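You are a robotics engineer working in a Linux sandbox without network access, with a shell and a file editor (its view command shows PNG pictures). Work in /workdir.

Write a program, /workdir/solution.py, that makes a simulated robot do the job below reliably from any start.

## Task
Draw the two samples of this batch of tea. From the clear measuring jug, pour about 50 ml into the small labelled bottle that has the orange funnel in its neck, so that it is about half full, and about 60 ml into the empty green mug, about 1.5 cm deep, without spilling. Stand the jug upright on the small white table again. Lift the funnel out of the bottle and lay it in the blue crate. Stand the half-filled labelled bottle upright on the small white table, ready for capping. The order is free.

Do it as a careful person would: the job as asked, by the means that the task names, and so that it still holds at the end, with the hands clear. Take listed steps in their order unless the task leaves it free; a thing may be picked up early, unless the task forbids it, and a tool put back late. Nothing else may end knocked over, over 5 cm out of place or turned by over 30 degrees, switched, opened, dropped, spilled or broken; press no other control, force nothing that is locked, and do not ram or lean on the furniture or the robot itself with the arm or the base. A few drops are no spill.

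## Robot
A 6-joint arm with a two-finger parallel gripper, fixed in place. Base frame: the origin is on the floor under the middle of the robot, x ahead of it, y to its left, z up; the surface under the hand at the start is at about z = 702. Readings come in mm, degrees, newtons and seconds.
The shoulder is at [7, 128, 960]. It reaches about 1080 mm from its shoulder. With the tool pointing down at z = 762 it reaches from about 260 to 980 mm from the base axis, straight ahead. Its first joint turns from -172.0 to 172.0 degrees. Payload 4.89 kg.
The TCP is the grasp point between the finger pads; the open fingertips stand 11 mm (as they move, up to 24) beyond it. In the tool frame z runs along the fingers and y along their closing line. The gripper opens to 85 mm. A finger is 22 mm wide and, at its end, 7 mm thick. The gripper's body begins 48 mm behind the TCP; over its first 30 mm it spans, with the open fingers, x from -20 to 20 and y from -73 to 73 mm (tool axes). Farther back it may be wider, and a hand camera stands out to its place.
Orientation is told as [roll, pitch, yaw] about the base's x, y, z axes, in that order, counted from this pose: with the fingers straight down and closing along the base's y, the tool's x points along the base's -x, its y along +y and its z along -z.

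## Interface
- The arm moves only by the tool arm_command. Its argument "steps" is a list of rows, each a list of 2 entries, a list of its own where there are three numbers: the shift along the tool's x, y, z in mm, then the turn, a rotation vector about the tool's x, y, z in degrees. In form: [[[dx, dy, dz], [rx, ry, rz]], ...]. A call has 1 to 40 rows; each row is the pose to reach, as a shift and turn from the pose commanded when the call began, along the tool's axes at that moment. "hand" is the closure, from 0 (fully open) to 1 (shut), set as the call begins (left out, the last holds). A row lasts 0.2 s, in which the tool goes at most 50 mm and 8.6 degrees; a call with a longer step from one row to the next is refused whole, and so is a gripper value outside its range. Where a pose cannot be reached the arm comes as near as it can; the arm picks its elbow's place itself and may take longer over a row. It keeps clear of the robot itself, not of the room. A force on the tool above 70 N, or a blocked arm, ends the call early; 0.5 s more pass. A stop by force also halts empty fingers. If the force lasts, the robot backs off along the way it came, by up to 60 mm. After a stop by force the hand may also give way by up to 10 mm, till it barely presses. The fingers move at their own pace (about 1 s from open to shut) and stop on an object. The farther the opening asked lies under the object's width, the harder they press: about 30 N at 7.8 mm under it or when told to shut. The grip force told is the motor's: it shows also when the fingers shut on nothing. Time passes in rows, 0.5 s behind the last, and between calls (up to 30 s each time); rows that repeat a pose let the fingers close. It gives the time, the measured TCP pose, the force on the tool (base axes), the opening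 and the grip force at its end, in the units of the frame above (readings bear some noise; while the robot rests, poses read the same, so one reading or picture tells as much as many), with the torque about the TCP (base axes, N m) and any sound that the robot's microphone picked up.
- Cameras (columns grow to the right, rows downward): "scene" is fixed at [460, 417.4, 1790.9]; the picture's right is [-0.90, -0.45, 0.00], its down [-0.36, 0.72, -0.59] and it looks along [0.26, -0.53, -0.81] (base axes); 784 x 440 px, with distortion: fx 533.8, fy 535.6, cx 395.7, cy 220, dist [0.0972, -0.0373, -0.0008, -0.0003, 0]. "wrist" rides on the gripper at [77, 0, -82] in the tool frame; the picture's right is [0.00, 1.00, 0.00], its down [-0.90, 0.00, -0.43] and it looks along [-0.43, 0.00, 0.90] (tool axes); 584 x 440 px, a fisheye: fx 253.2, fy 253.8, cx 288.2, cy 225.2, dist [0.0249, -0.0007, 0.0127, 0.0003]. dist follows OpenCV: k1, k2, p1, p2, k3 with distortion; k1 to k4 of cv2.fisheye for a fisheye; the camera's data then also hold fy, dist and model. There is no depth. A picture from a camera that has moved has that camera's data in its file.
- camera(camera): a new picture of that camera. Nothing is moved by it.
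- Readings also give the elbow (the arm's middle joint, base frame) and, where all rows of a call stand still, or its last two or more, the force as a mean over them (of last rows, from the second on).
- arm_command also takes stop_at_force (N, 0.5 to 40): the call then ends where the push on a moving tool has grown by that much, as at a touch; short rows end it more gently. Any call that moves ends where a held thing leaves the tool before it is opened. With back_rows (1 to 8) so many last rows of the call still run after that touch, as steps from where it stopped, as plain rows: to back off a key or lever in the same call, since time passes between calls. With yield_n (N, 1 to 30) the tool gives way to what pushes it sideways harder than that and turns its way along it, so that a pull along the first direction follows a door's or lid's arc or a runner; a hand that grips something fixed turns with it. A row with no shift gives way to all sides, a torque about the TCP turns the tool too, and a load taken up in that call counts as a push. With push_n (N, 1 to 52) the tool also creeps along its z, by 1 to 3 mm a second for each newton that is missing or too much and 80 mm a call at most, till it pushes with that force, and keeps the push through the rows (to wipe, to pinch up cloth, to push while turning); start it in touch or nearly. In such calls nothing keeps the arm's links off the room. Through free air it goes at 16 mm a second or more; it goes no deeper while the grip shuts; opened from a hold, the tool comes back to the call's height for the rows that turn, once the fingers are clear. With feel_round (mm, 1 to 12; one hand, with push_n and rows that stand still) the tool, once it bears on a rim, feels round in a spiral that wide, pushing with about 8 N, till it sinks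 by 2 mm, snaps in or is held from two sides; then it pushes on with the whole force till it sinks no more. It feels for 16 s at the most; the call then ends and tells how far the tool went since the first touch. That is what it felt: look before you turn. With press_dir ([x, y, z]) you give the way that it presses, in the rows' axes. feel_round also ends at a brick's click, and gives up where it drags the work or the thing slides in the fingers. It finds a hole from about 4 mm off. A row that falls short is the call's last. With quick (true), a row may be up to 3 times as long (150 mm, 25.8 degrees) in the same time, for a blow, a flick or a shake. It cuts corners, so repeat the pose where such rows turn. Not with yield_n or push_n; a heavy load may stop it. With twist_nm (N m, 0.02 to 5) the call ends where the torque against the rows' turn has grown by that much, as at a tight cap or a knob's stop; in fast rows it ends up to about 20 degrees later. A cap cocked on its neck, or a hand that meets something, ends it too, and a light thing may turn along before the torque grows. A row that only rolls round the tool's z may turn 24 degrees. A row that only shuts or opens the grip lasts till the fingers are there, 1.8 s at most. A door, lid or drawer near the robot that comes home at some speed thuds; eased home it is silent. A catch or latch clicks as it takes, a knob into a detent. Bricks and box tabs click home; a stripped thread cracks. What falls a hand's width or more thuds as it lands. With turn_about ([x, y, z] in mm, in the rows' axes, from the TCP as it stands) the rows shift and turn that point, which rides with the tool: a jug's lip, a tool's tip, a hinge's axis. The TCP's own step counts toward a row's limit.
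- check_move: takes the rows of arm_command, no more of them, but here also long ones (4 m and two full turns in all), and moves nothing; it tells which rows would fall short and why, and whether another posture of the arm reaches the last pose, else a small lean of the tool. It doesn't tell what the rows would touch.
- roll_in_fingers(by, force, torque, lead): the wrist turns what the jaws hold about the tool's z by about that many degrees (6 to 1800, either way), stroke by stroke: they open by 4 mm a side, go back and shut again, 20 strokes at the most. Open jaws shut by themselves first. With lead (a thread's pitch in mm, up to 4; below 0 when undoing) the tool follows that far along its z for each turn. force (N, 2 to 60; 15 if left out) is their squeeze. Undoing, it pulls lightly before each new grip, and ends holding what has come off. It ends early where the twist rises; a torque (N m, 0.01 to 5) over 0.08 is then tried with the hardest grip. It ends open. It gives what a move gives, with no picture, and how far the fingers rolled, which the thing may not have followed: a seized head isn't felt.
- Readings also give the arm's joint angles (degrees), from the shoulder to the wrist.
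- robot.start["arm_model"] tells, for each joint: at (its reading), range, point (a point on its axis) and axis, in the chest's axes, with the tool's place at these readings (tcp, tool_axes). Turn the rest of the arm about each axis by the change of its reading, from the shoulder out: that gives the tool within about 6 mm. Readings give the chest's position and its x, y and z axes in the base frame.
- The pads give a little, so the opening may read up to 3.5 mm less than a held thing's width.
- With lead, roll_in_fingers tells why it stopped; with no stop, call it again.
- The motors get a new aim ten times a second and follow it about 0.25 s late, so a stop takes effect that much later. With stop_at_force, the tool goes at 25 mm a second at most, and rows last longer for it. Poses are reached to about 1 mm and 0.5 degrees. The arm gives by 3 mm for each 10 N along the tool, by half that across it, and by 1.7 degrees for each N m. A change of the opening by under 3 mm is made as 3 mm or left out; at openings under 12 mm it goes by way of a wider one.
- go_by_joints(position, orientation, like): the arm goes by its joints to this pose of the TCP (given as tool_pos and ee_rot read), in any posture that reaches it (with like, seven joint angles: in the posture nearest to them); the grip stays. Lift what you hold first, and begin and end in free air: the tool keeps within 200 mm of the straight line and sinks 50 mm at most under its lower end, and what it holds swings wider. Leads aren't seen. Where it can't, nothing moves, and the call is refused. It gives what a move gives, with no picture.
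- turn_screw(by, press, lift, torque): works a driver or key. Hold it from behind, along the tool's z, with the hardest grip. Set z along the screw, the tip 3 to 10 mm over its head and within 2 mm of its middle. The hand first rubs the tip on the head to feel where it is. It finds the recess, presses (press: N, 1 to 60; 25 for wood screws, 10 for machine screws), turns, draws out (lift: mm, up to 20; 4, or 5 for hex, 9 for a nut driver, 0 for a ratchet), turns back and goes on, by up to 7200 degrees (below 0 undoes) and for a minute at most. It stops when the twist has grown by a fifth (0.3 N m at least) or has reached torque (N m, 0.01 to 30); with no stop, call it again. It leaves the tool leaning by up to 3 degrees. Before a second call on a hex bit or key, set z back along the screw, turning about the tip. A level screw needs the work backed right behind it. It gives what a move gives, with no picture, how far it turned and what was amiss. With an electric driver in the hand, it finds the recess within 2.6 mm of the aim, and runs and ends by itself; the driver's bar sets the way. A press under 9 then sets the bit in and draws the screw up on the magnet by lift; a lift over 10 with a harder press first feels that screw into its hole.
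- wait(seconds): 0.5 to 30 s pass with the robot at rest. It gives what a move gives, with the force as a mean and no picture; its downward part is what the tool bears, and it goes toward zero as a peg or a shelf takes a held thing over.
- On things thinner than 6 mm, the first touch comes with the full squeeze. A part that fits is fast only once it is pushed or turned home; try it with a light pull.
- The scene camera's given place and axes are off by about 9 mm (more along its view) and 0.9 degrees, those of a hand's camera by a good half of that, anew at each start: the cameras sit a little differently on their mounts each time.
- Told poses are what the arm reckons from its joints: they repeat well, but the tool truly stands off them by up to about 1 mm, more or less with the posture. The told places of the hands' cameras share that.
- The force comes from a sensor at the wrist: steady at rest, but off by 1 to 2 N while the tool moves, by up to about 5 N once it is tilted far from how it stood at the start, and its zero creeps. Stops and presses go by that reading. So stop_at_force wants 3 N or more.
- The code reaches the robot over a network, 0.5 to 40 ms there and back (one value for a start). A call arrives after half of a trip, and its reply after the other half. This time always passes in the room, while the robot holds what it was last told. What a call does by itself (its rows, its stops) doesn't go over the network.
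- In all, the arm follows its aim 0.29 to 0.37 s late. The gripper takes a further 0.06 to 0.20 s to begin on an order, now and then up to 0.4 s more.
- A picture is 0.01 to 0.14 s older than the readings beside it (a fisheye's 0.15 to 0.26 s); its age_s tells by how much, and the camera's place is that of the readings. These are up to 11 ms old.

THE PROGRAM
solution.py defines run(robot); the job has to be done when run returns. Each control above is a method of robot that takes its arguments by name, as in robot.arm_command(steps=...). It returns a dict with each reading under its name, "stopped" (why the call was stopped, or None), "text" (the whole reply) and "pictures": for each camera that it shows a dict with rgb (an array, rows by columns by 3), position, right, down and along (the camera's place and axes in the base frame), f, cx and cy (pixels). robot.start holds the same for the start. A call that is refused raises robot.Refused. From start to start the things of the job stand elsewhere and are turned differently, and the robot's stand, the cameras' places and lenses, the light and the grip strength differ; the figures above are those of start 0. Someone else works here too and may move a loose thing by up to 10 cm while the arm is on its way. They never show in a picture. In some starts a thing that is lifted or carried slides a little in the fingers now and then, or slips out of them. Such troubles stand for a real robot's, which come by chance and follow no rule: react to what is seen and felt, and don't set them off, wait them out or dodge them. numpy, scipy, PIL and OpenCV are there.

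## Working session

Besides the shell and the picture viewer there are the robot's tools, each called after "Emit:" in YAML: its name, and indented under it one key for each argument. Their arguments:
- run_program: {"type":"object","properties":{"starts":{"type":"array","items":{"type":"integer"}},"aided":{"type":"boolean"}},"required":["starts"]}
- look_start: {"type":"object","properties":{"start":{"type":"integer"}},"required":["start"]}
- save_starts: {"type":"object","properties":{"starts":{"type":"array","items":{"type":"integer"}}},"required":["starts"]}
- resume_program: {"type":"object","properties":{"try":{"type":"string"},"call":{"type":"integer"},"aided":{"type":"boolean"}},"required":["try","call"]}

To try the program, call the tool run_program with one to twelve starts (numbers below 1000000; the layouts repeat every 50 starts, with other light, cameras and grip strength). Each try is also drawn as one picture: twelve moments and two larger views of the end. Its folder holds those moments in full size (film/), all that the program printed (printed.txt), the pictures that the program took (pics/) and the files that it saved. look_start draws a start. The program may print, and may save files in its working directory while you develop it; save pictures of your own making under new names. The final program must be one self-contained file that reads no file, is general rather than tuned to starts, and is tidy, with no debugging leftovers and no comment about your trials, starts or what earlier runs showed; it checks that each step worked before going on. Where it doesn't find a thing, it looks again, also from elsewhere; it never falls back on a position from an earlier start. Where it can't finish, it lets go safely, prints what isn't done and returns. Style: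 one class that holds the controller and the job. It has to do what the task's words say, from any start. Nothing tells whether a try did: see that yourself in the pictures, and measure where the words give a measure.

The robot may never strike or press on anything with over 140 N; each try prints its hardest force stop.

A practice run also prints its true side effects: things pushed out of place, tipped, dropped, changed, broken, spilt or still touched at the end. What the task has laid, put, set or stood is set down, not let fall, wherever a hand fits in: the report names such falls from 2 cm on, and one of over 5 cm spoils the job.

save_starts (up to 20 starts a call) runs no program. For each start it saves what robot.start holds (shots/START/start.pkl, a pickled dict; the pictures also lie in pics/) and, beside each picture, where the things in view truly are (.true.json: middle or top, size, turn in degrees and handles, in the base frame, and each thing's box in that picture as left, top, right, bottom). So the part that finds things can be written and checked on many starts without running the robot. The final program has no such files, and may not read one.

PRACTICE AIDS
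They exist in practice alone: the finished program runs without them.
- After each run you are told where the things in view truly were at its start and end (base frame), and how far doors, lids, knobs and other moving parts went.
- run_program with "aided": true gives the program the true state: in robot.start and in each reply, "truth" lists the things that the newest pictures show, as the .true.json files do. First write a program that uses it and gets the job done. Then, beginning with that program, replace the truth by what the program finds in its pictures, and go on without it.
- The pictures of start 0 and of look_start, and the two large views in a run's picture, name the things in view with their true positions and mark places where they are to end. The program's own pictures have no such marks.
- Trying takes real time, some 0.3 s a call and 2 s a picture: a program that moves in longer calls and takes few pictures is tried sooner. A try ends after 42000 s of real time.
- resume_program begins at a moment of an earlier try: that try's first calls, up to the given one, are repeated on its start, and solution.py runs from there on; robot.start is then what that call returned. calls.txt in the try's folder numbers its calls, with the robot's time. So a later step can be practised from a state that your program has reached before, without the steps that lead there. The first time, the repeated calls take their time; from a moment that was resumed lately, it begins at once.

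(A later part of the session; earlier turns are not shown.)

```bash
cd /workdir && sed -n 1,420p src/c_job.py
```

```text
# ---------------------------------------------------------------- the job

# Outlines for keeping clear: the hand and wrist in the tool frame, the things about their own feet.
HAND_POINTS = np.array([(x, y, z) for x in (-11, 11) for y, z in ((-50, 12), (50, 12), (-62, -20), (62, -20))]
                       + [(x, y, z) for x in (-20, 20) for y in (-73, -36, 0, 36, 73) for z in (-48, -78)]
                       + [(x, y, -80) for x in (-38, 38) for y in (-25, 0, 25)]
                       + [(x, y, z) for x in (-45, 45) for y in (-50, 0, 50) for z in (-115, -170, -235, -300, -370)]
                       + [(100, y, z) for y in (-25, 25) for z in (-65, -110)], float)
JUG_POINTS = np.vstack([circle(39 + z / 12, count=12) + UP * z for z in (0, 40, 80, 120)]
                       + [(JUG_LIP, 0, JUG_HEIGHT), (-92, 0, 87), (-85, 0, 37)])
BOTTLE_POINTS = np.vstack([circle(radius, count=8) + UP * z for radius, z in BOTTLE_PROFILE])
FUNNEL_POINTS = np.vstack([circle(FUNNEL_RIM, count=8) + UP * FUNNEL_LENGTH, np.zeros(3)])
PROFILES = {"mug": MUG_PROFILE, "funnel": FUNNEL_PROFILE, "bottle": BOTTLE_PROFILE,
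            "fallen funnel": np.array([(40.0, 70.0)])}
ROBOT_GIRTH, TABLE_LOAD_HEIGHT = 170.0, 150.0

# Grips: the lean of the fingers; the jug's lift, and how far it may sag and swing; the TCP's height on the bottle.
JUG_LEAN, JUG_LIFT, JUG_SAG, JUG_SWING = 35.0, 25.0, 6.0, 18.0
BOTTLE_LEAN, BOTTLE_GRIP = 35.0, 66.0
FUNNEL_LEAN, FUNNEL_PINCH = -35.0, (68.5, (69.5, 80.0))         # across its rim: the opening asked, the widths read

# Where to search, as (middle, half size), and from where, as (camera's place, heading, lean).
BENCH_AREA = (np.array([560.0, -130.0]), np.array([380.0, 560.0]))
TABLE_AREA = (np.array([940.0, -50.0]), np.array([240.0, 440.0]))
SURVEY = [((530, -130, 1290), 180, 5), ((500, 40, 1170), 100, 8), ((530, -70, 1170), 25, 8)]
SECOND_SURVEY = [((400, 150, 1120), 60, 10), ((680, 130, 1120), 110, 10), ((450, -330, 1200), 140, 10),
                 ((420, 200, 1200), 180, 10)]
TABLE_SURVEY = [((720, -40, 1330), 20, 32), ((700, 80, 1280), 20, 32), ((720, -180, 1280), 20, 32)]

POUR_TOLERANCE = 7.0


class TeaSampler:
    """The arm's controller and the job. A step that goes wrong raises RuntimeError and can be begun again."""

    def __init__(self, robot):
        self.robot = robot
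        self.read(robot.start)
        self.mount, self.bench = None, BENCH_Z
        self.places = {}                # what stands on the bench: a rim's middle, or a point on the thing's axis
        self.crate = self.table = self.jug = None
        self.held = None                # the thing in the fingers: name, width, and foot and axes in the tool frame
        self.left_at = {}               # where the fingers last let go of each thing, or lost it
        self.volume = None              # tea in the jug
        self.aims = {}                  # tea that is to stay in the jug once a vessel has its sample
        self.lag = 0.0                  # ml by which pours have stayed behind their aim

    # ------------------------------------------------------------ moving

    def read(self, reply):
        self.reply = reply
        axes = Rotation.from_euler("xyz", reply["ee_rot"], degrees=True).as_matrix() @ TOOL_DOWN
        self.pose = np.array(reply["tool_pos"], float), axes
        self.width = float(reply["gripper_width"])

    def rows(self, poses):
        position, axes = self.pose
        return [[((p - position) @ axes).tolist(), turn_between(axes, r).tolist()] for p, r in poses]

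    def can_reach(self, *poses):
        """Whether the arm can go from where it is through these poses."""
        path = [p for a, b in zip((self.pose,) + poses, poses) for p in between(a, b, (1 / 3, 2 / 3, 1))]
        try:
            reply = self.robot.check_move(steps=self.rows(path))
        except self.robot.Refused:
            return False
        return not re.search(r"row \d", str(reply.get("would fall short", "")))

    def follow(self, poses, **options):
        """Runs through the poses, one a row. Gives the reason of a stop, or None."""
        for part in np.array_split(np.arange(len(poses)), -(-len(poses) // 40)):
            self.read(self.robot.arm_command(steps=self.rows([poses[i] for i in part]), **options))
            self.check_hold()
            if self.reply["stopped"]:
                return self.reply["stopped"]
        return None

    def travel(self, poses, **options):
        """Follows the poses and makes sure that the tool arrives."""
        stop = self.follow(poses, **options)
        if not stop and np.linalg.norm(self.pose[0] - poses[-1][0]) > 3:
            self.rest(0.6)
        if stop or np.linalg.norm(self.pose[0] - poses[-1][0]) > 6:
            raise RuntimeError(f"a move fell short ({stop or 'out of reach'})")

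    def move(self, goal, speed=45.0, spin=7.5, **options):
        """Goes straight to the goal; speed and spin are the most that one row takes."""
        self.travel(line(self.pose, goal, speed, spin), **options)

    def route(self, goal):
        """The corners of the lowest way to the goal that keeps clear of the things."""
        ends = [self.pose, goal]
        needed = min(self.room_for(ends), 30) - 2
        for floor in min(self.pose[0][2], goal[0][2]) + np.arange(0, 400, 50):
            corners = [raised(end, max(floor - end[0][2], 0)) for end in ends]
            if self.room_for(between(*corners, np.linspace(0, 1, 21))) >= needed:
                return [corner for corner, end in zip(corners, ends) if corner[0][2] > end[0][2]] + [goal]
        raise RuntimeError("there is no clear way")

    def go(self, goal, **options):
        """Goes to the goal over whatever stands between, gently with something in the fingers."""
        corners = self.route(goal)
        pace = (22, 4) if self.held else (45, 7.5)
        self.travel([p for a, b in zip([self.pose] + corners, corners) for p in line(a, b, *pace)], **options)

    def choose(self, options, but=()):
        """The first of these lists of poses that has good room and is in reach, else the roomiest, else None."""
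        rated = [(min(self.room_for(poses, but), 12.0), poses) for poses in options]
        for room, poses in sorted(rated, key=lambda option: -option[0]):
            if room > 2 and self.can_reach(*self.route(poses[0]), *poses[1:]):
                return poses
        return None

    def touch_down(self, goal, force):
        """Lowers what is held through the goal till it bears."""
        deepest = raised(goal, -10.0)
        count = int(np.linalg.norm(deepest[0] - self.pose[0]) / 1.5) + 1
        self.follow(between(self.pose, deepest, np.arange(1, count + 1) / count), stop_at_force=force)
        if self.pose[0][2] < deepest[0][2] + 1.5:
            raise RuntimeError(f"nothing bears the {self.held.name}")
        if self.holds("jug") and self.pose[0][2] > goal[0][2] + 10:
            raise RuntimeError("the jug bears too early to be level")

    def rest(self, seconds):
        self.read(self.robot.wait(seconds=seconds))
        self.check_hold()

    # ------------------------------------------------------------ gripping

    def grip(self, opening):
        still = [[[0, 0, 0], [0, 0, 0]]] * (3 + int(abs(opening - self.width) / 17))
        self.read(self.robot.arm_command(steps=still, hand=closure(opening)))

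    def take(self, name, opening, widths, foot, axes, points):
        """Closes the fingers on a thing of that outline that stands there, and checks its width."""
        self.grip(opening)
        if not widths[0] < self.width < widths[1]:
            raise RuntimeError(f"the fingers missed the {name}")
        position, tool = self.pose
        self.held = SimpleNamespace(name=name, width=self.width, points=points,
                                    foot=(foot - position) @ tool, axes=tool.T @ axes)

    def holds(self, name):
        return self.held is not None and self.held.name == name

    def check_hold(self):
        if self.held and (self.width < self.held.width - 3 or self.reply["gripper_force"] < 2):
            name, self.held = self.held.name, None
            self.left_at[name] = self.pose[0]
            raise RuntimeError(f"the {name} slipped out of the fingers")

    def release(self, distance=75.0):
        """Opens the fingers round what they held and draws them back."""
        self.left_at[self.held.name], self.held = self.pose[0], None
        self.grip(min(self.width + 24, 85))
        self.move(drawn_back(self.pose, distance), 20)
        self.grip(85)

    def cargo(self, pose):
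        """The outline of the held thing with the tool at that pose."""
        if not self.held:
            return np.zeros((0, 3))
        return pose[0] + (self.held.foot + self.held.points @ self.held.axes.T) @ pose[1].T

    def setting(self, foot, axes):
        """The tool's pose that brings the held thing's foot and axes there."""
        tool = axes @ self.held.axes.T
        return foot - tool @ self.held.foot, tool

    def beside_crate(self, points):
        """How far the points lie outside the crate's outline; below zero within it."""
        return (np.abs((points - self.crate.middle) @ turn([0, 0, self.crate.heading]))[..., :2] - CRATE_HALF).max(-1)

    def room_for(self, poses, but=()):
        """The least gap that the hand and what it holds leave to the things at these poses."""
        points = np.vstack([np.vstack([pose[0] + HAND_POINTS @ pose[1].T, self.cargo(pose)]) for pose in poses])
        flat, z = points[:, :2], points[:, 2] - self.bench
        beside, before = self.beside_crate(points), self.table.front - 5 - flat[:, 0]
        gaps = {"bench": 2 * z, "crate": np.maximum(beside, z - CRATE_HEIGHT),
                "crate's wall": np.maximum(np.maximum(beside, -beside - CRATE_WALL), z - CRATE_HEIGHT),
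                "robot": np.maximum(np.linalg.norm(flat - FIRST_JOINT[:2], axis=1) - ROBOT_GIRTH, z - 350),
                "table": np.maximum(before, z - TABLE_HEIGHT),
                "table's load": np.maximum(before + JUG_RIM * self.holds("jug"), z - TABLE_HEIGHT - TABLE_LOAD_HEIGHT)}
        for name, place in self.places.items():
            radii, heights = PROFILES[name].T[:, :, None]
            gaps[name] = np.maximum(np.linalg.norm(flat - place[:2], axis=1) - radii, z - heights)
        return min(float(gap.min()) for name, gap in gaps.items() if name not in but)

    # ------------------------------------------------------------ looking

    def snap(self, settle=0.5):
        self.rest(settle)
        return self.robot.camera(camera="wrist")["pictures"]["wrist"]

    def look(self, settle=0.5):
        return make_view(self.snap(settle), self.mount, self.width)

    def look_from_above(self, place, height, slant=0.0, offsets=(100, 160, 40, 220, 280)):
        """A view of the place from so high over it, slanting by that much."""
        headings = arm_heading(place) + np.array(offsets)
        poses = self.choose([camera_pose(place - way(heading) * height * np.tan(np.radians(slant)) + UP * height,
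                                         heading, 14 + slant)] for heading in headings)
        if poses is None:
            raise RuntimeError("no view from above is in reach")
        self.go(poses[0])
        return self.look()

    def survey(self):
        """Calibrates the camera on the cloth and finds the mug, the funnel and the crate."""
        pictures = [self.snap()]
        for places in [SURVEY] + [[place] for place in SECOND_SURVEY]:
            for place in places:
                self.move(camera_pose(*place))
                pictures.append(self.snap())
            if self.mount is None:
                self.mount, self.bench = calibrate(pictures) or (None, BENCH_Z)
            if self.mount is None:
                continue
            views = [make_view(picture, self.mount) for picture in pictures]
            rims = {vessel.name: agreed([s for view in views for s in find_rims(view, vessel, self.bench, *BENCH_AREA)])
                    for vessel in (MUG, FUNNEL)}
            crate = find_crate(views, self.bench, *BENCH_AREA, least=0.5)
            if crate and all(rim is not None for rim in rims.values()):
                self.places, self.crate = rims, crate
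                return
        raise RuntimeError("the mug, the funnel and the crate were not all found")

    def survey_table(self):
        for place in TABLE_SURVEY:
            (self.go if self.table else self.move)(camera_pose(*place))
            table = find_table(self.look(), self.bench + TABLE_HEIGHT, *TABLE_AREA)
            if table:
                self.table = table
                return
        raise RuntimeError("the white table was not found")

    def leave_table(self):
        position, axes = self.pose
        self.move((np.array([min(self.table.front - 120, position[0]), position[1], position[2] + 30]), axes))

    # ------------------------------------------------------------ taking the jug

    def over_jug(self, foot, height):
        """A pose that looks down into a jug standing there."""
        heading = arm_heading(foot) + 16
        return camera_pose(foot - way(heading) * 75 + UP * height, heading, JUG_LEAN)

    def find_jug(self):
        """Searches along the white table, then takes a close look."""
        low, high = self.table.outline.min(0), self.table.outline.max(0)
        posts = [np.array([low[0] + 100, y, self.bench + TABLE_HEIGHT])
                 for y in np.linspace(high[1] - 90, low[1] + 90, 3)]
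        for post in ([self.jug.foot] if self.jug else []) + posts:
            self.go(self.over_jug(post, 345))
            tea = find_tea(self.look(), post, 190)
            for height in (270, 285, 262):
                if tea is None:
                    break
                known = at_height(tea, post[2])
                self.move(self.over_jug(known, height))
                view = self.look()
                tea = find_tea(view, known, 120)
                if tea is not None and apart(tea, known) < 25:
                    foot = at_height(tea, post[2])
                    heading = find_spout(view, foot)
                    if heading is not None:
                        self.jug = SimpleNamespace(foot=foot, heading=heading)
                        return
        raise RuntimeError("the jug was not found standing on the white table")

    def handle_pose(self, short=0.0):
        grip = jug_axes(self.jug.heading) @ (JUG_GRIP - [short, 0, 0])
        return self.jug.foot + grip, tool_axes(self.jug.heading, JUG_LEAN)

    def turn_jug(self):
        """Turns the jug on its foot by a pinch on the rim, so that the handle comes round clear of the other things."""
        foot, heading = self.jug.foot, self.jug.heading
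        crowd = bearing(self.table.outline.mean(0) - foot[:2]) + 180
        wanted = (arm_heading(foot) + 18 - crowd) % 360 - (heading - crowd) % 360
        strokes = np.ceil(abs(wanted) / 105)
        near = bearing(FIRST_JOINT - foot)

        def pinch(angle):
            axes = tool_axes(angle - 90, 0) @ turn([-np.degrees(JUG_TAPER), 0, 0])
            return foot + way(angle) * (JUG_RIM - 2.5) + UP * (JUG_HEIGHT - 6), axes

        for by in (wanted / strokes, wanted / (strokes + 1), wanted / (strokes + 3)):
            first = min((heading + side * off for side in (-1, 1) for off in range(50, 135, 5)),
                        key=lambda angle: abs(wrap(angle + by / 2 - near)))
            arc = [pinch(first + by * share) for share in eased(abs(by) / 5)]
            if self.can_reach(raised(pinch(first), 55), pinch(first), arc[len(arc) // 2], arc[-1], raised(arc[-1], 55)):
                break
        else:
            raise RuntimeError("the jug's rim is out of reach")
        self.move(raised(pinch(first), 55), hand=closure(30))
        seen = find_tea(self.look(), foot, 120)
        if seen is None or apart(seen, foot) < 6:
            self.move(pinch(first), 12)
            self.grip(0)
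            self.travel(arc)
            self.grip(30)
            self.move(raised(self.pose, 55), 20)
        self.grip(85)

    def take_jug(self):
        for _ in range(8):
            self.find_jug()
            ready = drawn_back(self.handle_pose(9), 65)
            faces_arm = 0 < wrap(self.jug.heading - arm_heading(ready[0])) < 45
            if not (faces_arm and self.can_reach(ready, self.handle_pose())):
                self.turn_jug()
                continue
            self.move(ready, hand=closure(48))
            tea = find_tea(self.look(), self.jug.foot, 30)
            if tea is not None and apart(tea, self.jug.foot) < 5:
                break
            self.move(raised(self.pose, 40), hand=0.0)
        else:
            raise RuntimeError("the jug's handle could not be brought in reach")
        self.move(self.handle_pose(9), 15)
        self.grip(29)
        self.move(self.handle_pose(), 3)
        self.jug.foot = self.jug.foot + way(self.jug.heading) * 2
        self.take("jug", 0, (18, 27), self.jug.foot, jug_axes(self.jug.heading), JUG_POINTS)
        self.lift_jug(tea)
        self.move(self.porch(100), 22)
        self.jug.foot[0] += np.clip(self.table.front + 75 - self.jug.foot[0], 0, 25)     # to go back well off the edge
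        self.gauge(self.look())

    def lift_jug(self, tea):
        """Lifts the gripped jug a little, and stands it down again if its tea did not rise with the hand."""
        gripped = self.pose
        self.move(raised(gripped, JUG_LIFT), 6)
        lifted = find_tea(self.look(), self.jug.foot + UP * JUG_LIFT, 30)
        if lifted is None or lifted[2] - tea[2] < JUG_LIFT - JUG_SAG:
            self.follow(between(self.pose, gripped, np.linspace(0, 1, 17)[1:]), stop_at_force=10)
            self.release()
            raise RuntimeError("the jug slid in the fingers as it was lifted")

    def standing_pose(self, foot):
        """The tool's pose that stands the held jug there, as level as the wrist allows."""
        tilt = max(self.swing() - 45, 0)
        return self.setting(foot + UP * JUG_BORE * np.sin(np.radians(tilt)), jug_axes(self.jug.heading, tilt))

    def porch(self, gap):
        """The held jug so far off the table's front, a little higher than its top."""
        back = (self.jug.foot[0] - self.table.front + gap) / way(self.jug.heading)[0]
        return self.standing_pose(self.jug.foot - way(self.jug.heading) * back + UP * JUG_LIFT)

    def swing(self):
        """How far the jug has tipped forward in the fingers since it was gripped."""
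        return turn_between(tool_axes(0, JUG_LEAN).T, self.held.axes)[1]

    def gauge(self, view, limit=JUG_SWING):
        """Takes from the picture how the jug sits in the hand. Gives the jug as seen, or None."""
        position, axes = self.pose
        jug = find_held_jug(view, position, position + axes @ self.held.foot, axes @ self.held.axes)
        if jug:
            self.held.foot, self.held.axes = (jug.foot - position) @ axes, axes.T @ jug.axes
        if abs(self.swing()) > limit:
            raise RuntimeError("the jug has swung in the fingers")
        return jug

    # ------------------------------------------------------------ pouring

    def lip_pose(self, lip, heading, tilt=0.0):
        """The tool's pose that brings the held jug's lip there."""
        axes = jug_axes(heading, tilt)
        return self.setting(lip - axes @ [JUG_LIP, 0, JUG_HEIGHT], axes)

    def carry_height(self):
        """Height of the lip at which the upright jug passes over the funnel."""
        return self.bench + FUNNEL_PROFILE[0, 1] + JUG_HEIGHT + 30

    def pour_path(self, vessel, heading, tilts, extra=0.0):
        """Poses that keep the lip over the vessel, as low as each tilt allows."""
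        lip = self.places[vessel.name] - way(heading) * vessel.back
        fall = 27 if lip[0] < self.table.front - 55 else 45         # the camera has to pass over the table's edge
        heights = [max(lip_height(vessel.profile, tilt, vessel.back), vessel.profile[0, 1] + fall) for tilt in tilts]
        return [self.lip_pose(at_height(lip, self.bench + z), heading, tilt)
                for z, tilt in zip(np.add(heights, extra), tilts)]

    def way_in(self, vessel, heading, tilt):
        """From upright, high over the vessel, down to that tilt and a little over the pouring height."""
        shares = np.r_[0, eased(max(tilt / 3, 8))]
        top = self.carry_height() - lip_height(vessel.profile, 0, vessel.back) - self.bench
        return self.pour_path(vessel, heading, shares * tilt, (1 - shares) * top + shares * 8)

    def pour_heading(self, vessel, tried=()):
        """The heading to pour toward: in reach, with room for the jug and the hand, and unlike those tried."""
        first, last = brim_tilt(self.volume) - 7, pour_tilt(self.volume, vessel.sample + self.lag)
        options = []
        for off in range(25, 340, 10):
            heading = arm_heading(self.places[vessel.name]) + off
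            path = self.way_in(vessel, heading, first) + self.pour_path(vessel, heading, np.linspace(first, last, 3))
            room = self.room_for(path, but=[vessel.name])
            alike = sum(abs(wrap(heading - other)) < 35 for other in tried)
            if room > 4:
                options.append((min(room, 35) - abs(off - 55) / 10 - 20 * alike, heading, path))
        for _, heading, path in sorted(options, key=lambda option: -option[0]):
            if self.can_reach(path[0], path[-3], path[-1]):
                return heading
        raise RuntimeError(f"there is no room to pour into the {vessel.name}")

    def side_looks(self, vessel):
        """Views of the upright jug beside the vessel, close by and from farther off, from one side after another."""
        headings = arm_heading(self.places[vessel.name]) + np.array([55, 105, 25, 155])
        for heading in sorted(headings, key=lambda heading: abs(heading - 20 - tool_heading(self.pose))):
            for ahead, slope in ((80, 0.66), (-5, 0.95)):
                place = self.places[vessel.name]
                lip = at_height(place + way(heading) * ahead, self.carry_height())
                poses = [self.lip_pose(lip + way(heading + side) * slope * (lip[2] + 88 - place[2]), heading)
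                         for side in (-90, 90)]
                for pose in sorted(poses, key=lambda pose: apart(pose[0], self.pose[0])):
                    if self.choose([[pose]]):
                        self.go(pose)
                        yield self.look(1.2)
```

```bash
cd /workdir && sed -n 420,775p src/c_job.py
```

```text
    def take_in(self, view):
        """Notes the tea and the vessels that a side look shows. Gives the names of those that need no second look."""
        jug, settled = self.gauge(view), set()
        if jug and jug.volume:
            self.volume = jug.volume
            settled.add("tea")
        body = self.cargo(self.pose)[:-2]
        hide(view, body + 0.05 * (body - body.mean(0)))
        for vessel in (MUG, FUNNEL):
            place = best_rim(view, vessel, self.bench, self.places[vessel.name])
            if place is not None:
                if apart(place, self.places[vessel.name]) < 15:
                    settled.add(vessel.name)
                self.places[vessel.name] = place
        return settled

    def sight(self, *vessels):
        """Measures the tea in the held jug and finds these vessels anew."""
        settled = set()
        for vessel in vessels:
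            views = self.side_looks(vessel)
            while not {"tea", vessel.name} <= settled:
                view = next(views, None)
                if view is None:
                    self.put_jug_back()
                    self.places = {}
                    raise RuntimeError(f"the {vessel.name} and the tea did not both show with the jug in hand")
                settled |= self.take_in(view)

    def ready_to_pour(self, vessel, tilt):
        """Whether the jug has kept to that tilt, and the vessel's rim shows in its place through the clear wall."""
        view = self.look(0.7)
        jug = self.gauge(view)
        if jug is None or abs(np.degrees(np.arccos(jug.axes[2, 2])) - tilt) > 5.5:
            return False
        hide(view, tea_shore(jug.foot, jug.axes, level_depth(self.volume), np.arange(0.0, 360.0, 5.0)))
        seen, share = fit_rim(view, vessel, self.places[vessel.name], (8, 4, 2))
        if share < 0.65 or apart(seen, self.places[vessel.name]) > 10:
            return False
        self.places[vessel.name] = seen
        return True

    def pour_once(self, vessel, heading, amount):
        """One brisk pour, as a trickle would run down the jug's wall. False if it was not safe to begin."""
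        first = brim_tilt(self.volume) - 7
        way_in = self.way_in(vessel, heading, first)
        self.go(way_in[0])
        self.travel(way_in[1:])
        ready = self.ready_to_pour(vessel, first)
        if ready:
            last = pour_tilt(self.volume, amount + self.lag)
            forth = np.linspace(first, last, int(np.ceil((last - first) / 4)) + 1)[1:]
            back = np.linspace(last, first - 2, int(np.ceil((last - first + 2) / 7.5)) + 1)[1:]
            self.travel(self.pour_path(vessel, heading, np.r_[first, first, forth, [last] * 6, back]))
            self.rest(1.0)
        way_out = self.way_in(vessel, heading, first - 2)[::-1]
        self.travel(line(self.pose, way_out[0], 22, 5) + way_out[1:])
        return ready

    def pour(self, vessel):
        """Pours till the jug has lost the vessel's sample."""
        if self.holds("jug") and abs(self.swing()) > JUG_SWING:
            self.put_jug_back()
        if not self.places:
            self.survey()
        if not self.holds("jug"):
            self.take_jug()
        self.sight(vessel, FUNNEL if vessel is MUG else MUG)
        aim, tried = self.aims.setdefault(vessel.name, self.volume - vessel.sample), []
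        while self.volume - aim > POUR_TOLERANCE:
            if len(tried) == 4:
                raise RuntimeError(f"too little tea went into the {vessel.name}")
            tried.append(self.pour_heading(vessel, tried))
            poured = self.pour_once(vessel, tried[-1], self.volume - aim)
            self.sight(vessel)
            if poured:
                self.lag += float(np.clip(0.4 * (self.volume - aim), -6, 6))
        print(f"Poured {vessel.sample + aim - self.volume:.0f} ml into the {vessel.name}.")

    def put_jug_back(self):
        if self.holds("jug"):
            self.go(self.porch(130))
            if not self.gauge(self.look(), limit=90):
                raise RuntimeError("the jug's seat in the fingers is not seen")
            self.move(self.porch(100), 22, 4)
            goal = self.standing_pose(self.jug.foot)
            self.move(raised(goal, JUG_LIFT), 22, 4)
            self.touch_down(goal, 4.0)
            self.release()
        if find_tea(self.look(), self.jug.foot, 30) is None:
            self.find_jug()
        self.leave_table()

    # ------------------------------------------------------------ the funnel

    def funnel_grip(self, rim):
        """The hand before the seated funnel, and across its rim."""
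        grips = [(rim - UP, tool_axes(arm_heading(rim) + off, FUNNEL_LEAN))
                 for off in sorted(range(30, 331, 30), key=lambda off: abs(off - 175))]
        return self.choose(([drawn_back(grip, 70), grip] for grip in grips), but=[FUNNEL.name])

    def take_seated_funnel(self):
        """Grips the funnel across its rim and lifts it out of the bottle. False if it isn't seen in the bottle."""
        for height in (230, 330, 230, 280):
            known = self.places[FUNNEL.name]
            place = best_rim(self.look_from_above(known, height), FUNNEL, self.bench, known)
            if place is None:
                continue
            self.places[FUNNEL.name] = place
            if apart(place, known) > 25:
                continue
            poses = self.funnel_grip(place)
            if poses is None:
                raise RuntimeError("there is no room to grip the funnel")
            self.go(poses[0])
            seen, share = fit_rim(self.look(), FUNNEL, place)
            if share > 0.5 and apart(seen, place) < 5:
                self.move(poses[1], 15)
                self.take(FUNNEL.name, *FUNNEL_PINCH, place - UP * FUNNEL_LENGTH, jug_axes(tool_heading(self.pose)),
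                          FUNNEL_POINTS)
                self.move(raised(self.pose, 75), 12)
                self.places["bottle"] = self.places.pop(FUNNEL.name)
                return True
        return False

    def find_fallen_funnel(self):
        """The funnel where it lies, on the bench or in the crate, seen from straight above."""
        for place in SURVEY + SECOND_SURVEY:
            self.go(camera_pose(*place))
            funnel = find_loose_funnel(self.look(), self.bench, *BENCH_AREA)
            for _ in range(2):
                if funnel:
                    floor = self.bench + CRATE_FLOOR * (self.beside_crate(funnel.middle) < 0)
                    funnel = find_loose_funnel(self.look_from_above(funnel.middle, 260), floor, funnel.middle, 130)
            if funnel and funnel.share > 0.55:
                return funnel
        raise RuntimeError("the funnel was not found")

    def take_fallen_funnel(self):
        """Picks the funnel up by its stem, else across its rim. It stays in the crate if the hand doesn't fit in."""
        funnel = self.find_fallen_funnel()
        if FUNNEL.name in self.places:
            self.places["bottle"] = self.places.pop(FUNNEL.name)
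        self.places["fallen funnel"] = funnel.middle
        tip, axes = resting_funnel(funnel.middle, funnel.heading)
        rim = tip + axes[:, 2] * (FUNNEL_LENGTH - 2)
        if funnel.heading is None:
            grips = [(tip - UP * 8, tool_axes(arm_heading(tip) + off, 0)) for off in range(45, 225, 30)]
        else:
            stem = tip - way(funnel.heading) * 12 + UP * 21
            grips = [(stem, tool_axes(funnel.heading + off, 0)) for off in (0, 180, 30, -30, 150, 210)]
            grips += [(rim, tool_axes(funnel.heading + off, lean))
                      for off, lean in ((0, 0), (180, 0), (0, 30), (180, -30))]
        poses = self.choose(([raised(grip, 110), grip] for grip in grips), but=["fallen funnel", "crate", "bench"])
        if poses is None:
            if self.beside_crate(funnel.middle) < 0:
                return
            raise RuntimeError("there is no room to grip the fallen funnel")
        before, opening, widths = (85, *FUNNEL_PINCH) if poses[1][0] is rim else (45, 0, (5, 35))
        self.go(poses[0], hand=closure(before))
        self.move(poses[1], 10, stop_at_force=10)
        if funnel.heading is not None:                                      # the pads turn the funnel into their line
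            axes = turn([0, 0, wrap(2 * (tool_heading(self.pose) - funnel.heading)) / 2]) @ axes
        self.take(FUNNEL.name, opening, widths, tip, axes, FUNNEL_POINTS)
        del self.places["fallen funnel"]
        self.move(raised(self.pose, 110), 15)

    def laying_poses(self):
        """The hand high over the crate, and down in it with the funnel as it will rest."""
        tilt = 180.0 if (self.pose[1] @ self.held.axes)[2, 2] < -0.5 else FUNNEL_LYING
        floor, options = at_height(self.crate.middle, self.bench + CRATE_FLOOR), []
        for heading in self.crate.heading + np.arange(0, 360, 15):
            position, tool = self.setting(np.zeros(3), jug_axes(heading, -tilt))
            points = self.cargo((position, tool))
            under = at_height((points.max(0) + points.min(0)) / 2, points[:, 2].min())
            for ahead in (0, 12, 24):
                goal = position - under + floor + way(heading) * ahead, tool
                room = min(self.room_for([goal], but=["crate", "bench"]), 12)
                swivel = abs(tool_heading(goal) - tool_heading(self.pose))
                options.append((room - ahead / 12 - swivel / 90, [raised(goal, 190), goal]))
        options.sort(key=lambda option: -option[0])
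        poses = self.choose((poses for _, poses in options), but=["crate", "bench"])
        if poses is None:
            raise RuntimeError("the crate is out of reach")
        return poses

    def lay_funnel(self):
        """Lays the held funnel on the floor of the crate."""
        for _ in range(3):
            self.go(self.laying_poses()[0])
            view = self.look()
            view.clear[orangeness(view) > 0.3] = 0
            known, crate = self.crate, find_crate([view], self.bench, self.crate.middle, 130, least=0.25)
            if crate is None:
                self.move(raised(self.pose, 120), 22)
                crate = find_crate([self.look()], self.bench, known.middle, 130, least=0.25)
            self.crate = crate or known
            if crate and apart(crate.middle, known.middle) < 15 and abs(wrap(2 * (crate.heading - known.heading))) < 20:
                break
        else:
            raise RuntimeError("the crate was not found under the hand")
        over, goal = self.laying_poses()
        self.go(over)
        self.move(raised(goal, 20), 22)
        self.touch_down(goal, 3.0)
        self.release(35)
        self.move(over, 25)

    def clear_funnel(self):
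        if not self.held and not (FUNNEL.name in self.places and self.take_seated_funnel()):
            self.take_fallen_funnel()
        if self.held:
            self.lay_funnel()
        funnel = find_loose_funnel(self.look(), self.bench + CRATE_FLOOR, self.crate.middle, 140)
        if not funnel or self.beside_crate(funnel.middle) > -CRATE_WALL:
            raise RuntimeError("the funnel is not seen in the crate")

    # ------------------------------------------------------------ the bottle

    def sight_bottle(self, offsets):
        """The foot of the bottle on the bench, looked for from one side after another."""
        known = at_height(self.places["bottle"], self.bench)
        for first in range(len(offsets)):
            foot = find_bottle(self.look_from_above(known, 330, 15, offsets[first:] + offsets[:first]), known, 125)
            if foot is not None:
                self.places["bottle"] = foot
                return foot
        raise RuntimeError("the bottle was not found standing on the bench")

    def bottle_grip(self, foot, offset):
        """The hand before the bottle, and round it; turned about that far from the arm's plane if there is room."""
        grips = [(foot + UP * BOTTLE_GRIP, tool_axes(arm_heading(foot) + off, lean)) for lean in (BOTTLE_LEAN, 20)
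                 for off in sorted(range(30, 331, 15), key=lambda off: abs(off - offset))]
        return self.choose(([drawn_back(grip, 90), grip] for grip in grips), but=["bottle"])

    def take_bottle(self):
        offsets = [60, 120, 180, 30]
        for _ in range(4):
            foot = self.sight_bottle(offsets)
            poses = self.bottle_grip(foot, offsets[0])
            if poses is None:
                raise RuntimeError("there is no room to grip the bottle")
            self.go(poses[0], hand=closure(70))
            seen = find_bottle(self.look(), foot, 12)
            if seen is not None and apart(seen, foot) < 8:
                self.move((seen + UP * BOTTLE_GRIP, poses[1][1]), 15)
                self.take("bottle", 32, (34, 43), seen, jug_axes(tool_heading(self.pose)), BOTTLE_POINTS)
                self.move(raised(self.pose, 30), 8)
                del self.places["bottle"]
                return
            offsets = offsets[1:] + offsets[:1]
        raise RuntimeError("the bottle does not stand where it was seen")

    def stand_bottle(self):
        """Stands the bottle on the roomiest spot near the front of the white table."""
        if not self.held and ("bottle" in self.places or self.left_at["bottle"][0] < self.table.front):
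            self.places.setdefault("bottle", self.left_at.get("bottle"))
            self.survey_table()
            self.take_bottle()
        if self.held:
            spot = self.table.places[np.argmax(np.minimum(self.table.room, 55) - self.table.places[:, 0] / 20)]
            spot = spot + [7, 0, 0]                                         # the edge deserves the wider berth
            heading = arm_heading(spot) + 20
            goal = self.setting(spot, jug_axes(heading))
            self.go(raised((goal[0] - way(heading) * (spot[0] - self.table.front + 110), goal[1]), 42))
            self.move(raised(goal, 42), 22)
            self.touch_down(goal, 3.0)
            self.release()
        foot = at_height(self.left_at["bottle"], self.bench + TABLE_HEIGHT)
        for back in (45, 20, 90):
            heading = arm_heading(foot) + 20
            self.go(camera_pose(foot - way(heading) * back + UP * 250, heading, BOTTLE_LEAN))
            if sample_stands(self.look(), foot):
                self.leave_table()
                return
        raise RuntimeError("the bottle is not seen standing on the white table")

    # ------------------------------------------------------------ the whole job

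    def recover(self):
        """Brings the hand back into free air, and takes a held jug out of its pouring tilt."""
        if not self.held:
            self.grip(min(self.width + 24, 85))
            self.follow(line(self.pose, raised(drawn_back(self.pose, 75), 20), 15, 5))
            self.grip(85)
            return
        position, axes = self.pose
        goal = raised(self.pose, 30)
        if self.holds("jug"):
            foot, tipped = position + axes @ self.held.foot, axes @ self.held.axes
            lip = foot + tipped @ [JUG_LIP, 0, JUG_HEIGHT]
            lip[2] = max(lip[2] + 10, self.carry_height())
            goal = self.lip_pose(lip, bearing(tipped[:, 1]) - 90, np.clip(self.swing(), 0, 25))
        self.follow(line(self.pose, goal, 15, 5))
        if self.pose[0][0] > self.table.front - 120:
            self.leave_table()

    def set_down(self):
        """Puts what is still held on a free part of the bench."""
        position, axes = self.pose
        height = position[2] - self.cargo(self.pose)[:, 2].min()
        spots = [np.array([x, y, self.bench + height]) for x in range(350, 700, 50) for y in range(-350, 250, 50)]
        spots.sort(key=lambda spot: apart(spot, position))
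        poses = self.choose(([raised((spot, axes), 22), (spot, axes)] for spot in spots), but=["bench"])
        if poses is None:
            raise RuntimeError(f"there is no free place for the {self.held.name}")
        self.go(poses[0])
        self.touch_down(poses[1], 4.0)
        self.release()

    def attempt(self, step, *arguments):
        """Runs a step, and again after a mishap. True once it is done."""
        for tries in range(5):
            try:
                if tries:
                    self.recover()
                step(*arguments)
                return True
            except (RuntimeError, ValueError, self.robot.Refused) as mishap:
                print(f"Trouble: {mishap}.")
        return False

    def work(self, steps):
        """Does the steps in their order. Gives those that are left when one can't be done."""
        while steps and self.attempt(*steps[0][1:]):
            steps = steps[1:]
        if steps:
            self.attempt(self.recover)
        return steps

    def run(self):
        pouring = [("find the things on the bench", self.survey), ("find the white table", self.survey_table),
                   ("pour the mug's sample", self.pour, MUG), ("pour the bottle's sample", self.pour, FUNNEL)]
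        jug = [("stand the jug on the white table", self.put_jug_back)]
        tidying = [("lay the funnel in the crate", self.clear_funnel),
                   ("stand the bottle on the white table", self.stand_bottle)]
        pouring = self.work(pouring)
        if self.holds("jug") or not pouring:
            jug = self.work(jug)
        if not pouring and not self.held:
            tidying = self.work(tidying)
        if len(tidying) == 2 and "bottle" in self.places and not self.held:
            tidying = self.work(tidying[::-1])                  # the bottle may be in the way of a fallen funnel
        if self.held:
            self.attempt(self.set_down)
        left = [step[0] for step in pouring + jug + tidying]
        print("Not done: " + "; ".join(left) + "." if left else "The job is done.")


def run(robot):
    TeaSampler(robot).run()
```

```bash
cd /workdir && cat runs/039_start5021/log.txt | cut -c1-220 | head -90; ls runs/039_start5021/pics | head -80; cat dev/off.py dev/dbg.py dev/build.sh
```

```text
14.1 survey [ 6.7 -1.1  2.7 -0.6 -0.2 -0.3] 702.0 [450.4 -56.1] [620.7 -51.3] [ 465. -310.] 162.0
23.8   tea find_jug [ 972.   131.7 1027.9]
26.3   tea find_jug [ 971.9  131.8 1027.4]
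26.3 jug [971.9 131.8 949. ] 10.2
29.1   tea take_jug [ 972.   132.1 1027.3]
37.3 take jug 22.4 27.8
40.5   tea lift_jug [ 975.   130.7 1051.3]
45.3   held None
53.1   held None
53.1   look ['funnel', 'mug']
61.1   held None
61.1   look []
65.8   held None
65.8   look ['funnel']
70.9   held None
70.9   look ['funnel', 'mug']
75.6   held None
75.6   look ['funnel', 'mug']
83.1   held None
83.1   look ['mug']
87.8   held None
87.8   look ['mug']
93.8   held None
93.8   look ['mug']
100.9   held None
100.9   look ['mug']
105.7   held None
105.7   look ['mug']
114.4   held [ 11.9   0.2 -60.5] [ 0.3 31.5 -0.1] 355.6
114.4 recover [749.1  11.9 982.7] 22.8 None
126.2   held [ -3.1  -1.3 -28.8] [-0.  26.1  0. ] 359.1
134.2 recover [ 915.5  123.5 1092.4] 22.8 stopped in row 9: the force on the tool changed by as much as was asked; the commanded pose now lies on the row's line, as far along as the tool got
141.4   held [  2.2   0.9 -18.9] [-0.8 16.1  0.1] None
145.6   off [-107.9  -20.9    0.3] 1.8 None ['move', 'put_jug_back', 'pour']
146.7 recover [ 840.8  107.7 1117.5] 22.8 None
147.7   off [1.2 0.1 0.2] 3.7 None ['_rc2', 'attempt', 'work']
152.0   held [ 0.5  0.1 -7.3] [0.3 5.4 0. ] None
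155.3   off [-183.7  -34.3    0.5] 1.3 None ['move', 'put_jug_back', 'pour']
156.4 recover [ 777.8   96.4 1121.5] 22.8 None
157.5   off [4.  0.6 5.5] 6.0 None ['_rc2', 'attempt', 'work']
161.0   held [-2.1 -0.2 -0.1] [-0.2  0.4 -0. ] None
164.2   off [-183.6  -34.3    0.3] 1.4 None ['move', 'put_jug_back', 'pour']
165.4 recover [ 780.1   97.1 1120. ] 22.8 None
166.6   off [5.4 1.  7.8] 7.7 None ['_rc2', 'attempt', 'work']
170.2   held [-0.5  0.4  0.1] [ 0.1  0.1 -0. ] None
173.3   off [-199.2  -36.5    0.1] 1.0 None ['move', 'put_jug_back', 'attempt']
174.4 recover [ 765.    94.7 1119.4] 22.8 None
175.6   off [4.8 0.5 8.4] 7.5 None ['_rc2', 'attempt', 'work']
178.8   held [ 0.5  0.1 -0.1] [-0.1 -0.   0. ] None
182.0   off [-172.7  -32.4    0.8] 1.5 None ['move', 'put_jug_back', 'attempt']
183.2 recover [ 791.2   98.5 1120.3] 22.8 None
184.4   off [5.2 1.5 8.5] 7.7 None ['_rc2', 'attempt', 'work']
187.9   held [ 0.8 -0.3  0. ] [0.1 0.2 0. ] None
191.0   off [-199.7  -37.2    0.5] 1.2 None ['move', 'put_jug_back', 'attempt']
192.1 recover [ 763.8   93.9 1120.3] 22.8 None
193.3   off [5.4 1.3 8.2] 7.6 None ['_rc2', 'attempt', 'work']
196.5   held [-1.6 -0.2 -0.4] [ 0.1  0.1 -0. ] None
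199.8   off [-183.5  -34.3    0.5] 1.1 None ['move', 'put_jug_back', 'attempt']
200.9 recover [ 781.7   97.3 1119.6] 22.8 None
202.1   off [5.9 1.  9.1] 7.6 None ['_rc2', 'attempt', 'work']
205.7   held [12.  -2.5 -2. ] [-1.5  1.1  0.1] None
207.3   off [-6.3 -3.7 -1.7] 2.1 None ['move', 'put_jug_back', 'attempt']
208.4 recover [ 735.8   91.1 1125.3] 22.8 None
209.7   off [ 6.8  2.3 11.3] 9.2 None ['_rc2', 'attempt', 'work']
213.7   off [-0.5 -0.1 39.2] 0.2 stopped in row 18: the arm was blocked (forearm on something outside); the commanded pose is now the measured one ['go', 'set_down', 'attempt']
213.7 recover [649.5  99.9 914.9] 22.8 stopped in row 18: the arm was blocked (forearm on something outside); the commanded pose is now the measured one
215.6   off [  4.5   1.6 -77.4] 7.3 None ['_rc2', 'attempt', 'run']
222.3 down jug [650.3  99.7] -1.2 w 22.8
225.3   off [70.  12.4 -6.8] 0.5 None ['move', 'release', 'set_down']
226.4 recover [646.3  99.  851.1] 46.8 None
229.3   off [ 70.3  13.7 -23.5] 0.7 None ['_rc2', 'attempt', 'run']
231.0 recover [643.1  99.1 854. ] 85.2 None
233.3   off [ 70.1  12.9 -25.3] 0.0 None ['_rc2', 'attempt', 'run']
234.6 recover [639.8  98.2 855.7] 85.2 None
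236.9   off [ 69.8  12.7 -24.8] 0.5 None ['_rc2', 'attempt', 'run']
000_scene.json
000_scene.png
000_wrist.json
000_wrist.png
002_wrist.json
002_wrist.png
006_wrist.json
006_wrist.png
009_wrist.json
009_wrist.png
013_wrist.json
013_wrist.png
017_wrist.json
017_wrist.png
020_wrist.json
020_wrist.png
024_wrist.json
024_wrist.png
028_wrist.json
028_wrist.png
037_wrist.json
037_wrist.png
041_wrist.json
041_wrist.png
046_wrist.json
046_wrist.png
051_wrist.json
051_wrist.png
056_wrist.json
056_wrist.png
061_wrist.json
061_wrist.png
066_wrist.json
066_wrist.png
073_wrist.json
073_wrist.png
078_wrist.json
078_wrist.png
083_wrist.json
083_wrist.png
088_wrist.json
088_wrist.png
093_wrist.json
093_wrist.png
098_wrist.json
098_wrist.png
104_wrist.json
104_wrist.png
114_wrist.json
114_wrist.png
123_wrist.json
123_wrist.png
132_wrist.json
132_wrist.png
141_wrist.json
141_wrist.png
150_wrist.json
150_wrist.png
159_wrist.json
159_wrist.png
168_wrist.json
168_wrist.png
176_wrist.json
176_wrist.png
203_wrist.json
203_wrist.png
import sys,pickle,glob,time,json
exec(open('/workdir/src/a_head.py').read()+open('/workdir/src/b_find.py').read())
np.set_printoptions(precision=1,suppress=True)
L=lambda f:pickle.load(open(f,'rb'))
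def pic(f):
    p=json.load(open(f.replace('.png','.json'))); p['rgb']=cv2.imread(f)[:,:,::-1].copy(); return p
def pics(run): return sorted(glob.glob(f'/workdir/runs/{run}/pics/*wrist.png'))
def mount(run):
    t=''.join(open(f).read() for f in glob.glob(f'/workdir/runs/{run}/printed.txt')+glob.glob(f'/workdir/runs/{run}/**/log.txt',recursive=True)); m=re.search(r'survey \[([^\]]*)\]',t); return np.array(m.group(1).split(),float)
def tr(p,n):
    for t in p['truth']:
        if t['name']==n: return t
def tool_of(p):
    u,_,v=np.linalg.svd(np.column_stack([p['right'],p['down'],p['along']])); A=u@v
    C=np.column_stack([[0,1,0],[-0.90,0,-0.43],[-0.43,0,0.90]]); u,_,v=np.linalg.svd(C); C=u@v
    T=A@C.T; return np.array(p['position'])-T@CAMERA,T
def timed(run):
    ts=[0.]+[float(l.split()[1]) for l in open(f'/workdir/runs/{run}/calls.txt') if l.split()[-1]=='camera']
    return list(zip(ts,pics(run)))
def held_pics(run):
    ev=[(float(l.split()[0]),l.split()[1]) for l in open(f'/workdir/runs/{run}/log.txt') if ' take jug' in l or ' down jug' in l]
    for t,f in timed(run):
        e=[k for s,k in ev if s<t]
        if e and e[-1]=='take': yield t,f


import inspect, traceback
np.set_printoptions(precision=1, suppress=True, linewidth=200)
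_S = [None]; _LOG = open('log.txt', 'w')
def note(*items):
    print(_S[0].reply['clock'] if _S[0] else '', *[np.round(i, 1) if isinstance(i, (float, np.ndarray, np.floating)) else i for i in items], flush=True, file=_LOG)
def _wrap(name, after):
    f = getattr(TeaSampler, name)
    def g(self, *a, **k):
        _S[0] = self
        r = f(self, *a, **k); after(self, r, *a); return r
    setattr(TeaSampler, name, g)
def _wrapf(name, after):
    f = globals()[name]
    def g(*a, **k):
        r = f(*a, **k); after(r, inspect.stack()[1].function, *a); return r
    globals()[name] = g
_wrap('survey', lambda s, r: note('survey', s.mount, s.bench, s.places['mug'][:2], s.places['funnel'][:2], s.crate.middle[:2], s.crate.heading))
_wrap('find_jug', lambda s, r: note('jug', s.jug.foot, s.jug.heading))
_wrap('take', lambda s, r, n, *a: note('take', n, s.width, float(s.reply['gripper_force'])))
_wrap('touch_down', lambda s, r, g, f: note('down', s.held.name, s.pose[0][:2], s.pose[0][2] - g[0][2], 'w', s.width))
_wrap('take_in', lambda s, r, v: note('  look', sorted(r)))
_wrap('sight', lambda s, r, v, *o: note('sight', v.name, s.volume, s.places['mug'][:2], s.places['funnel'][:2]))
_wrap('pour_once', lambda s, r, v, h, a: note('pour', v.name, r, 'head', h, 'amount', a, 'lag', s.lag))
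def _h(r, c, view, grip, foot, axes):
    if r is None: note('  held None')
    else:
        d = ((r.foot + r.axes[:, 2] * 120) - (foot + axes[:, 2] * 120)) @ axes; a = turn_between(axes, r.axes)
        if np.abs(d).max() > 2.5 or np.abs(a).max() > 1.2 or r.volume is None: note('  held', d, a, r.volume)
_wrapf('find_held_jug', _h)
_wrapf('fit_rim', lambda r, c, view, v, g, *a: c != 'find_rims' and note('  rim', v.name, (r[0] - g)[:2], int(100 * r[1])))
_wrapf('find_bottle', lambda r, c, *a: note('  bottle', c, r))
_wrapf('find_crate', lambda r, c, *a: c != 'survey' and note('  crate', *((r.middle[:2], r.heading) if r else [None])))
_wrapf('find_loose_funnel', lambda r, c, *a: note('  loose', *((r.middle[:2], r.heading, 100 * r.share) if r else [None])))
_rc = TeaSampler.recover
def _rc2(self):
    note('recover', self.pose[0], self.width, str(self.reply['stopped'])); _rc(self)
TeaSampler.recover = _rc2
_fo = TeaSampler.follow
def _fo2(self, poses, **o):
    try: return _fo(self, poses, **o)
    finally:
        e = np.linalg.norm(self.pose[0] - poses[-1][0]); a = np.linalg.norm(turn_between(self.pose[1], poses[-1][1]))
        if (e > 4 or a > 2 or self.reply['stopped']) and 'stop_at_force' not in o: note('  off', self.pose[0] - poses[-1][0], a, str(self.reply['stopped']), [f.function for f in inspect.stack()[2:5]])
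TeaSampler.follow = _fo2
_wrapf('sample_stands', lambda r, c, *a: note('  stands', r))
_wrap('laying_poses', lambda s, r: note('  lay', tool_heading(r[1]) - s.crate.heading, s.room_for([r[1]], but=['crate', 'bench'])))
def _fin(s, r):
    if not s.held: s.go(camera_pose((450, -100, 1420), 20, 15)); s.look()
_wrap('run', _fin)
_wrapf('find_tea', lambda r, c, *a: note('  tea', inspect.stack()[2].function, r))
#!/bin/bash
# builds solution.py from src, with optional dev files appended
cd /workdir; cat src/a_head.py src/b_find.py src/c_job.py "$@" > solution.py; python3 -c "import ast;ast.parse(open('solution.py').read())"; date
```

```bash
cd /workdir && cat dev/show.py; python3 dev/show.py /tmp/a.png 1 3 - runs/039_start5021/pics/{028,037,041,046,051,104}_wrist.png; grep -n "" runs/039_start5021/calls.txt | sed -n 26,50p | cut -c1-160
```

```text
import sys,pickle,cv2,numpy as np
# show.py out scale cols crop(x0,y0,x1,y1|-) files
out=sys.argv[1]; sc=float(sys.argv[2]); cols=int(sys.argv[3]); crop=sys.argv[4]
ims=[]
for f in sys.argv[5:]:
    im=pickle.load(open(f,'rb'))['rgb'][:,:,::-1].copy() if f.endswith('pkl') else cv2.imread(f)
    if crop!='-':
        x0,y0,x1,y1=map(int,crop.split(',')); im=im[y0:y1,x0:x1]
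    im=cv2.resize(im,None,fx=sc,fy=sc,interpolation=cv2.INTER_CUBIC)
    cv2.putText(im,'/'.join(f.split('/')[-3:])[-28:],(3,14),0,0.45,(0,255,255),1); ims.append(im)
h=max(i.shape[0] for i in ims); w=max(i.shape[1] for i in ims)
ims=[cv2.copyMakeBorder(i,0,h-i.shape[0],0,w-i.shape[1],0) for i in ims]
while len(ims)%cols: ims.append(ims[0]*0)
cv2.imwrite(out,np.vstack([np.hstack(ims[i:i+cols]) for i in range(0,len(ims),cols)]))
26:26 33.4 s arm_command
27:27 35.4 s arm_command
28:28 37.3 s arm_command
29:29 39.5 s arm_command
30:30 40.5 s wait
31:31 40.6 s camera
32:32 44.3 s arm_command
33:33 45.3 s wait
34:34 45.3 s camera
35:35 45.7 s check_move
36:36 51.4 s arm_command
37:37 53.1 s wait
38:38 53.1 s camera
39:39 53.7 s check_move
40:40 59.4 s arm_command
41:41 61.1 s wait
42:42 61.2 s camera
43:43 61.7 s check_move
44:44 64.1 s arm_command
45:45 65.8 s wait
46:46 65.8 s camera
47:47 66.3 s check_move
48:48 69.2 s arm_command
49:49 70.9 s wait
50:50 70.9 s camera
```

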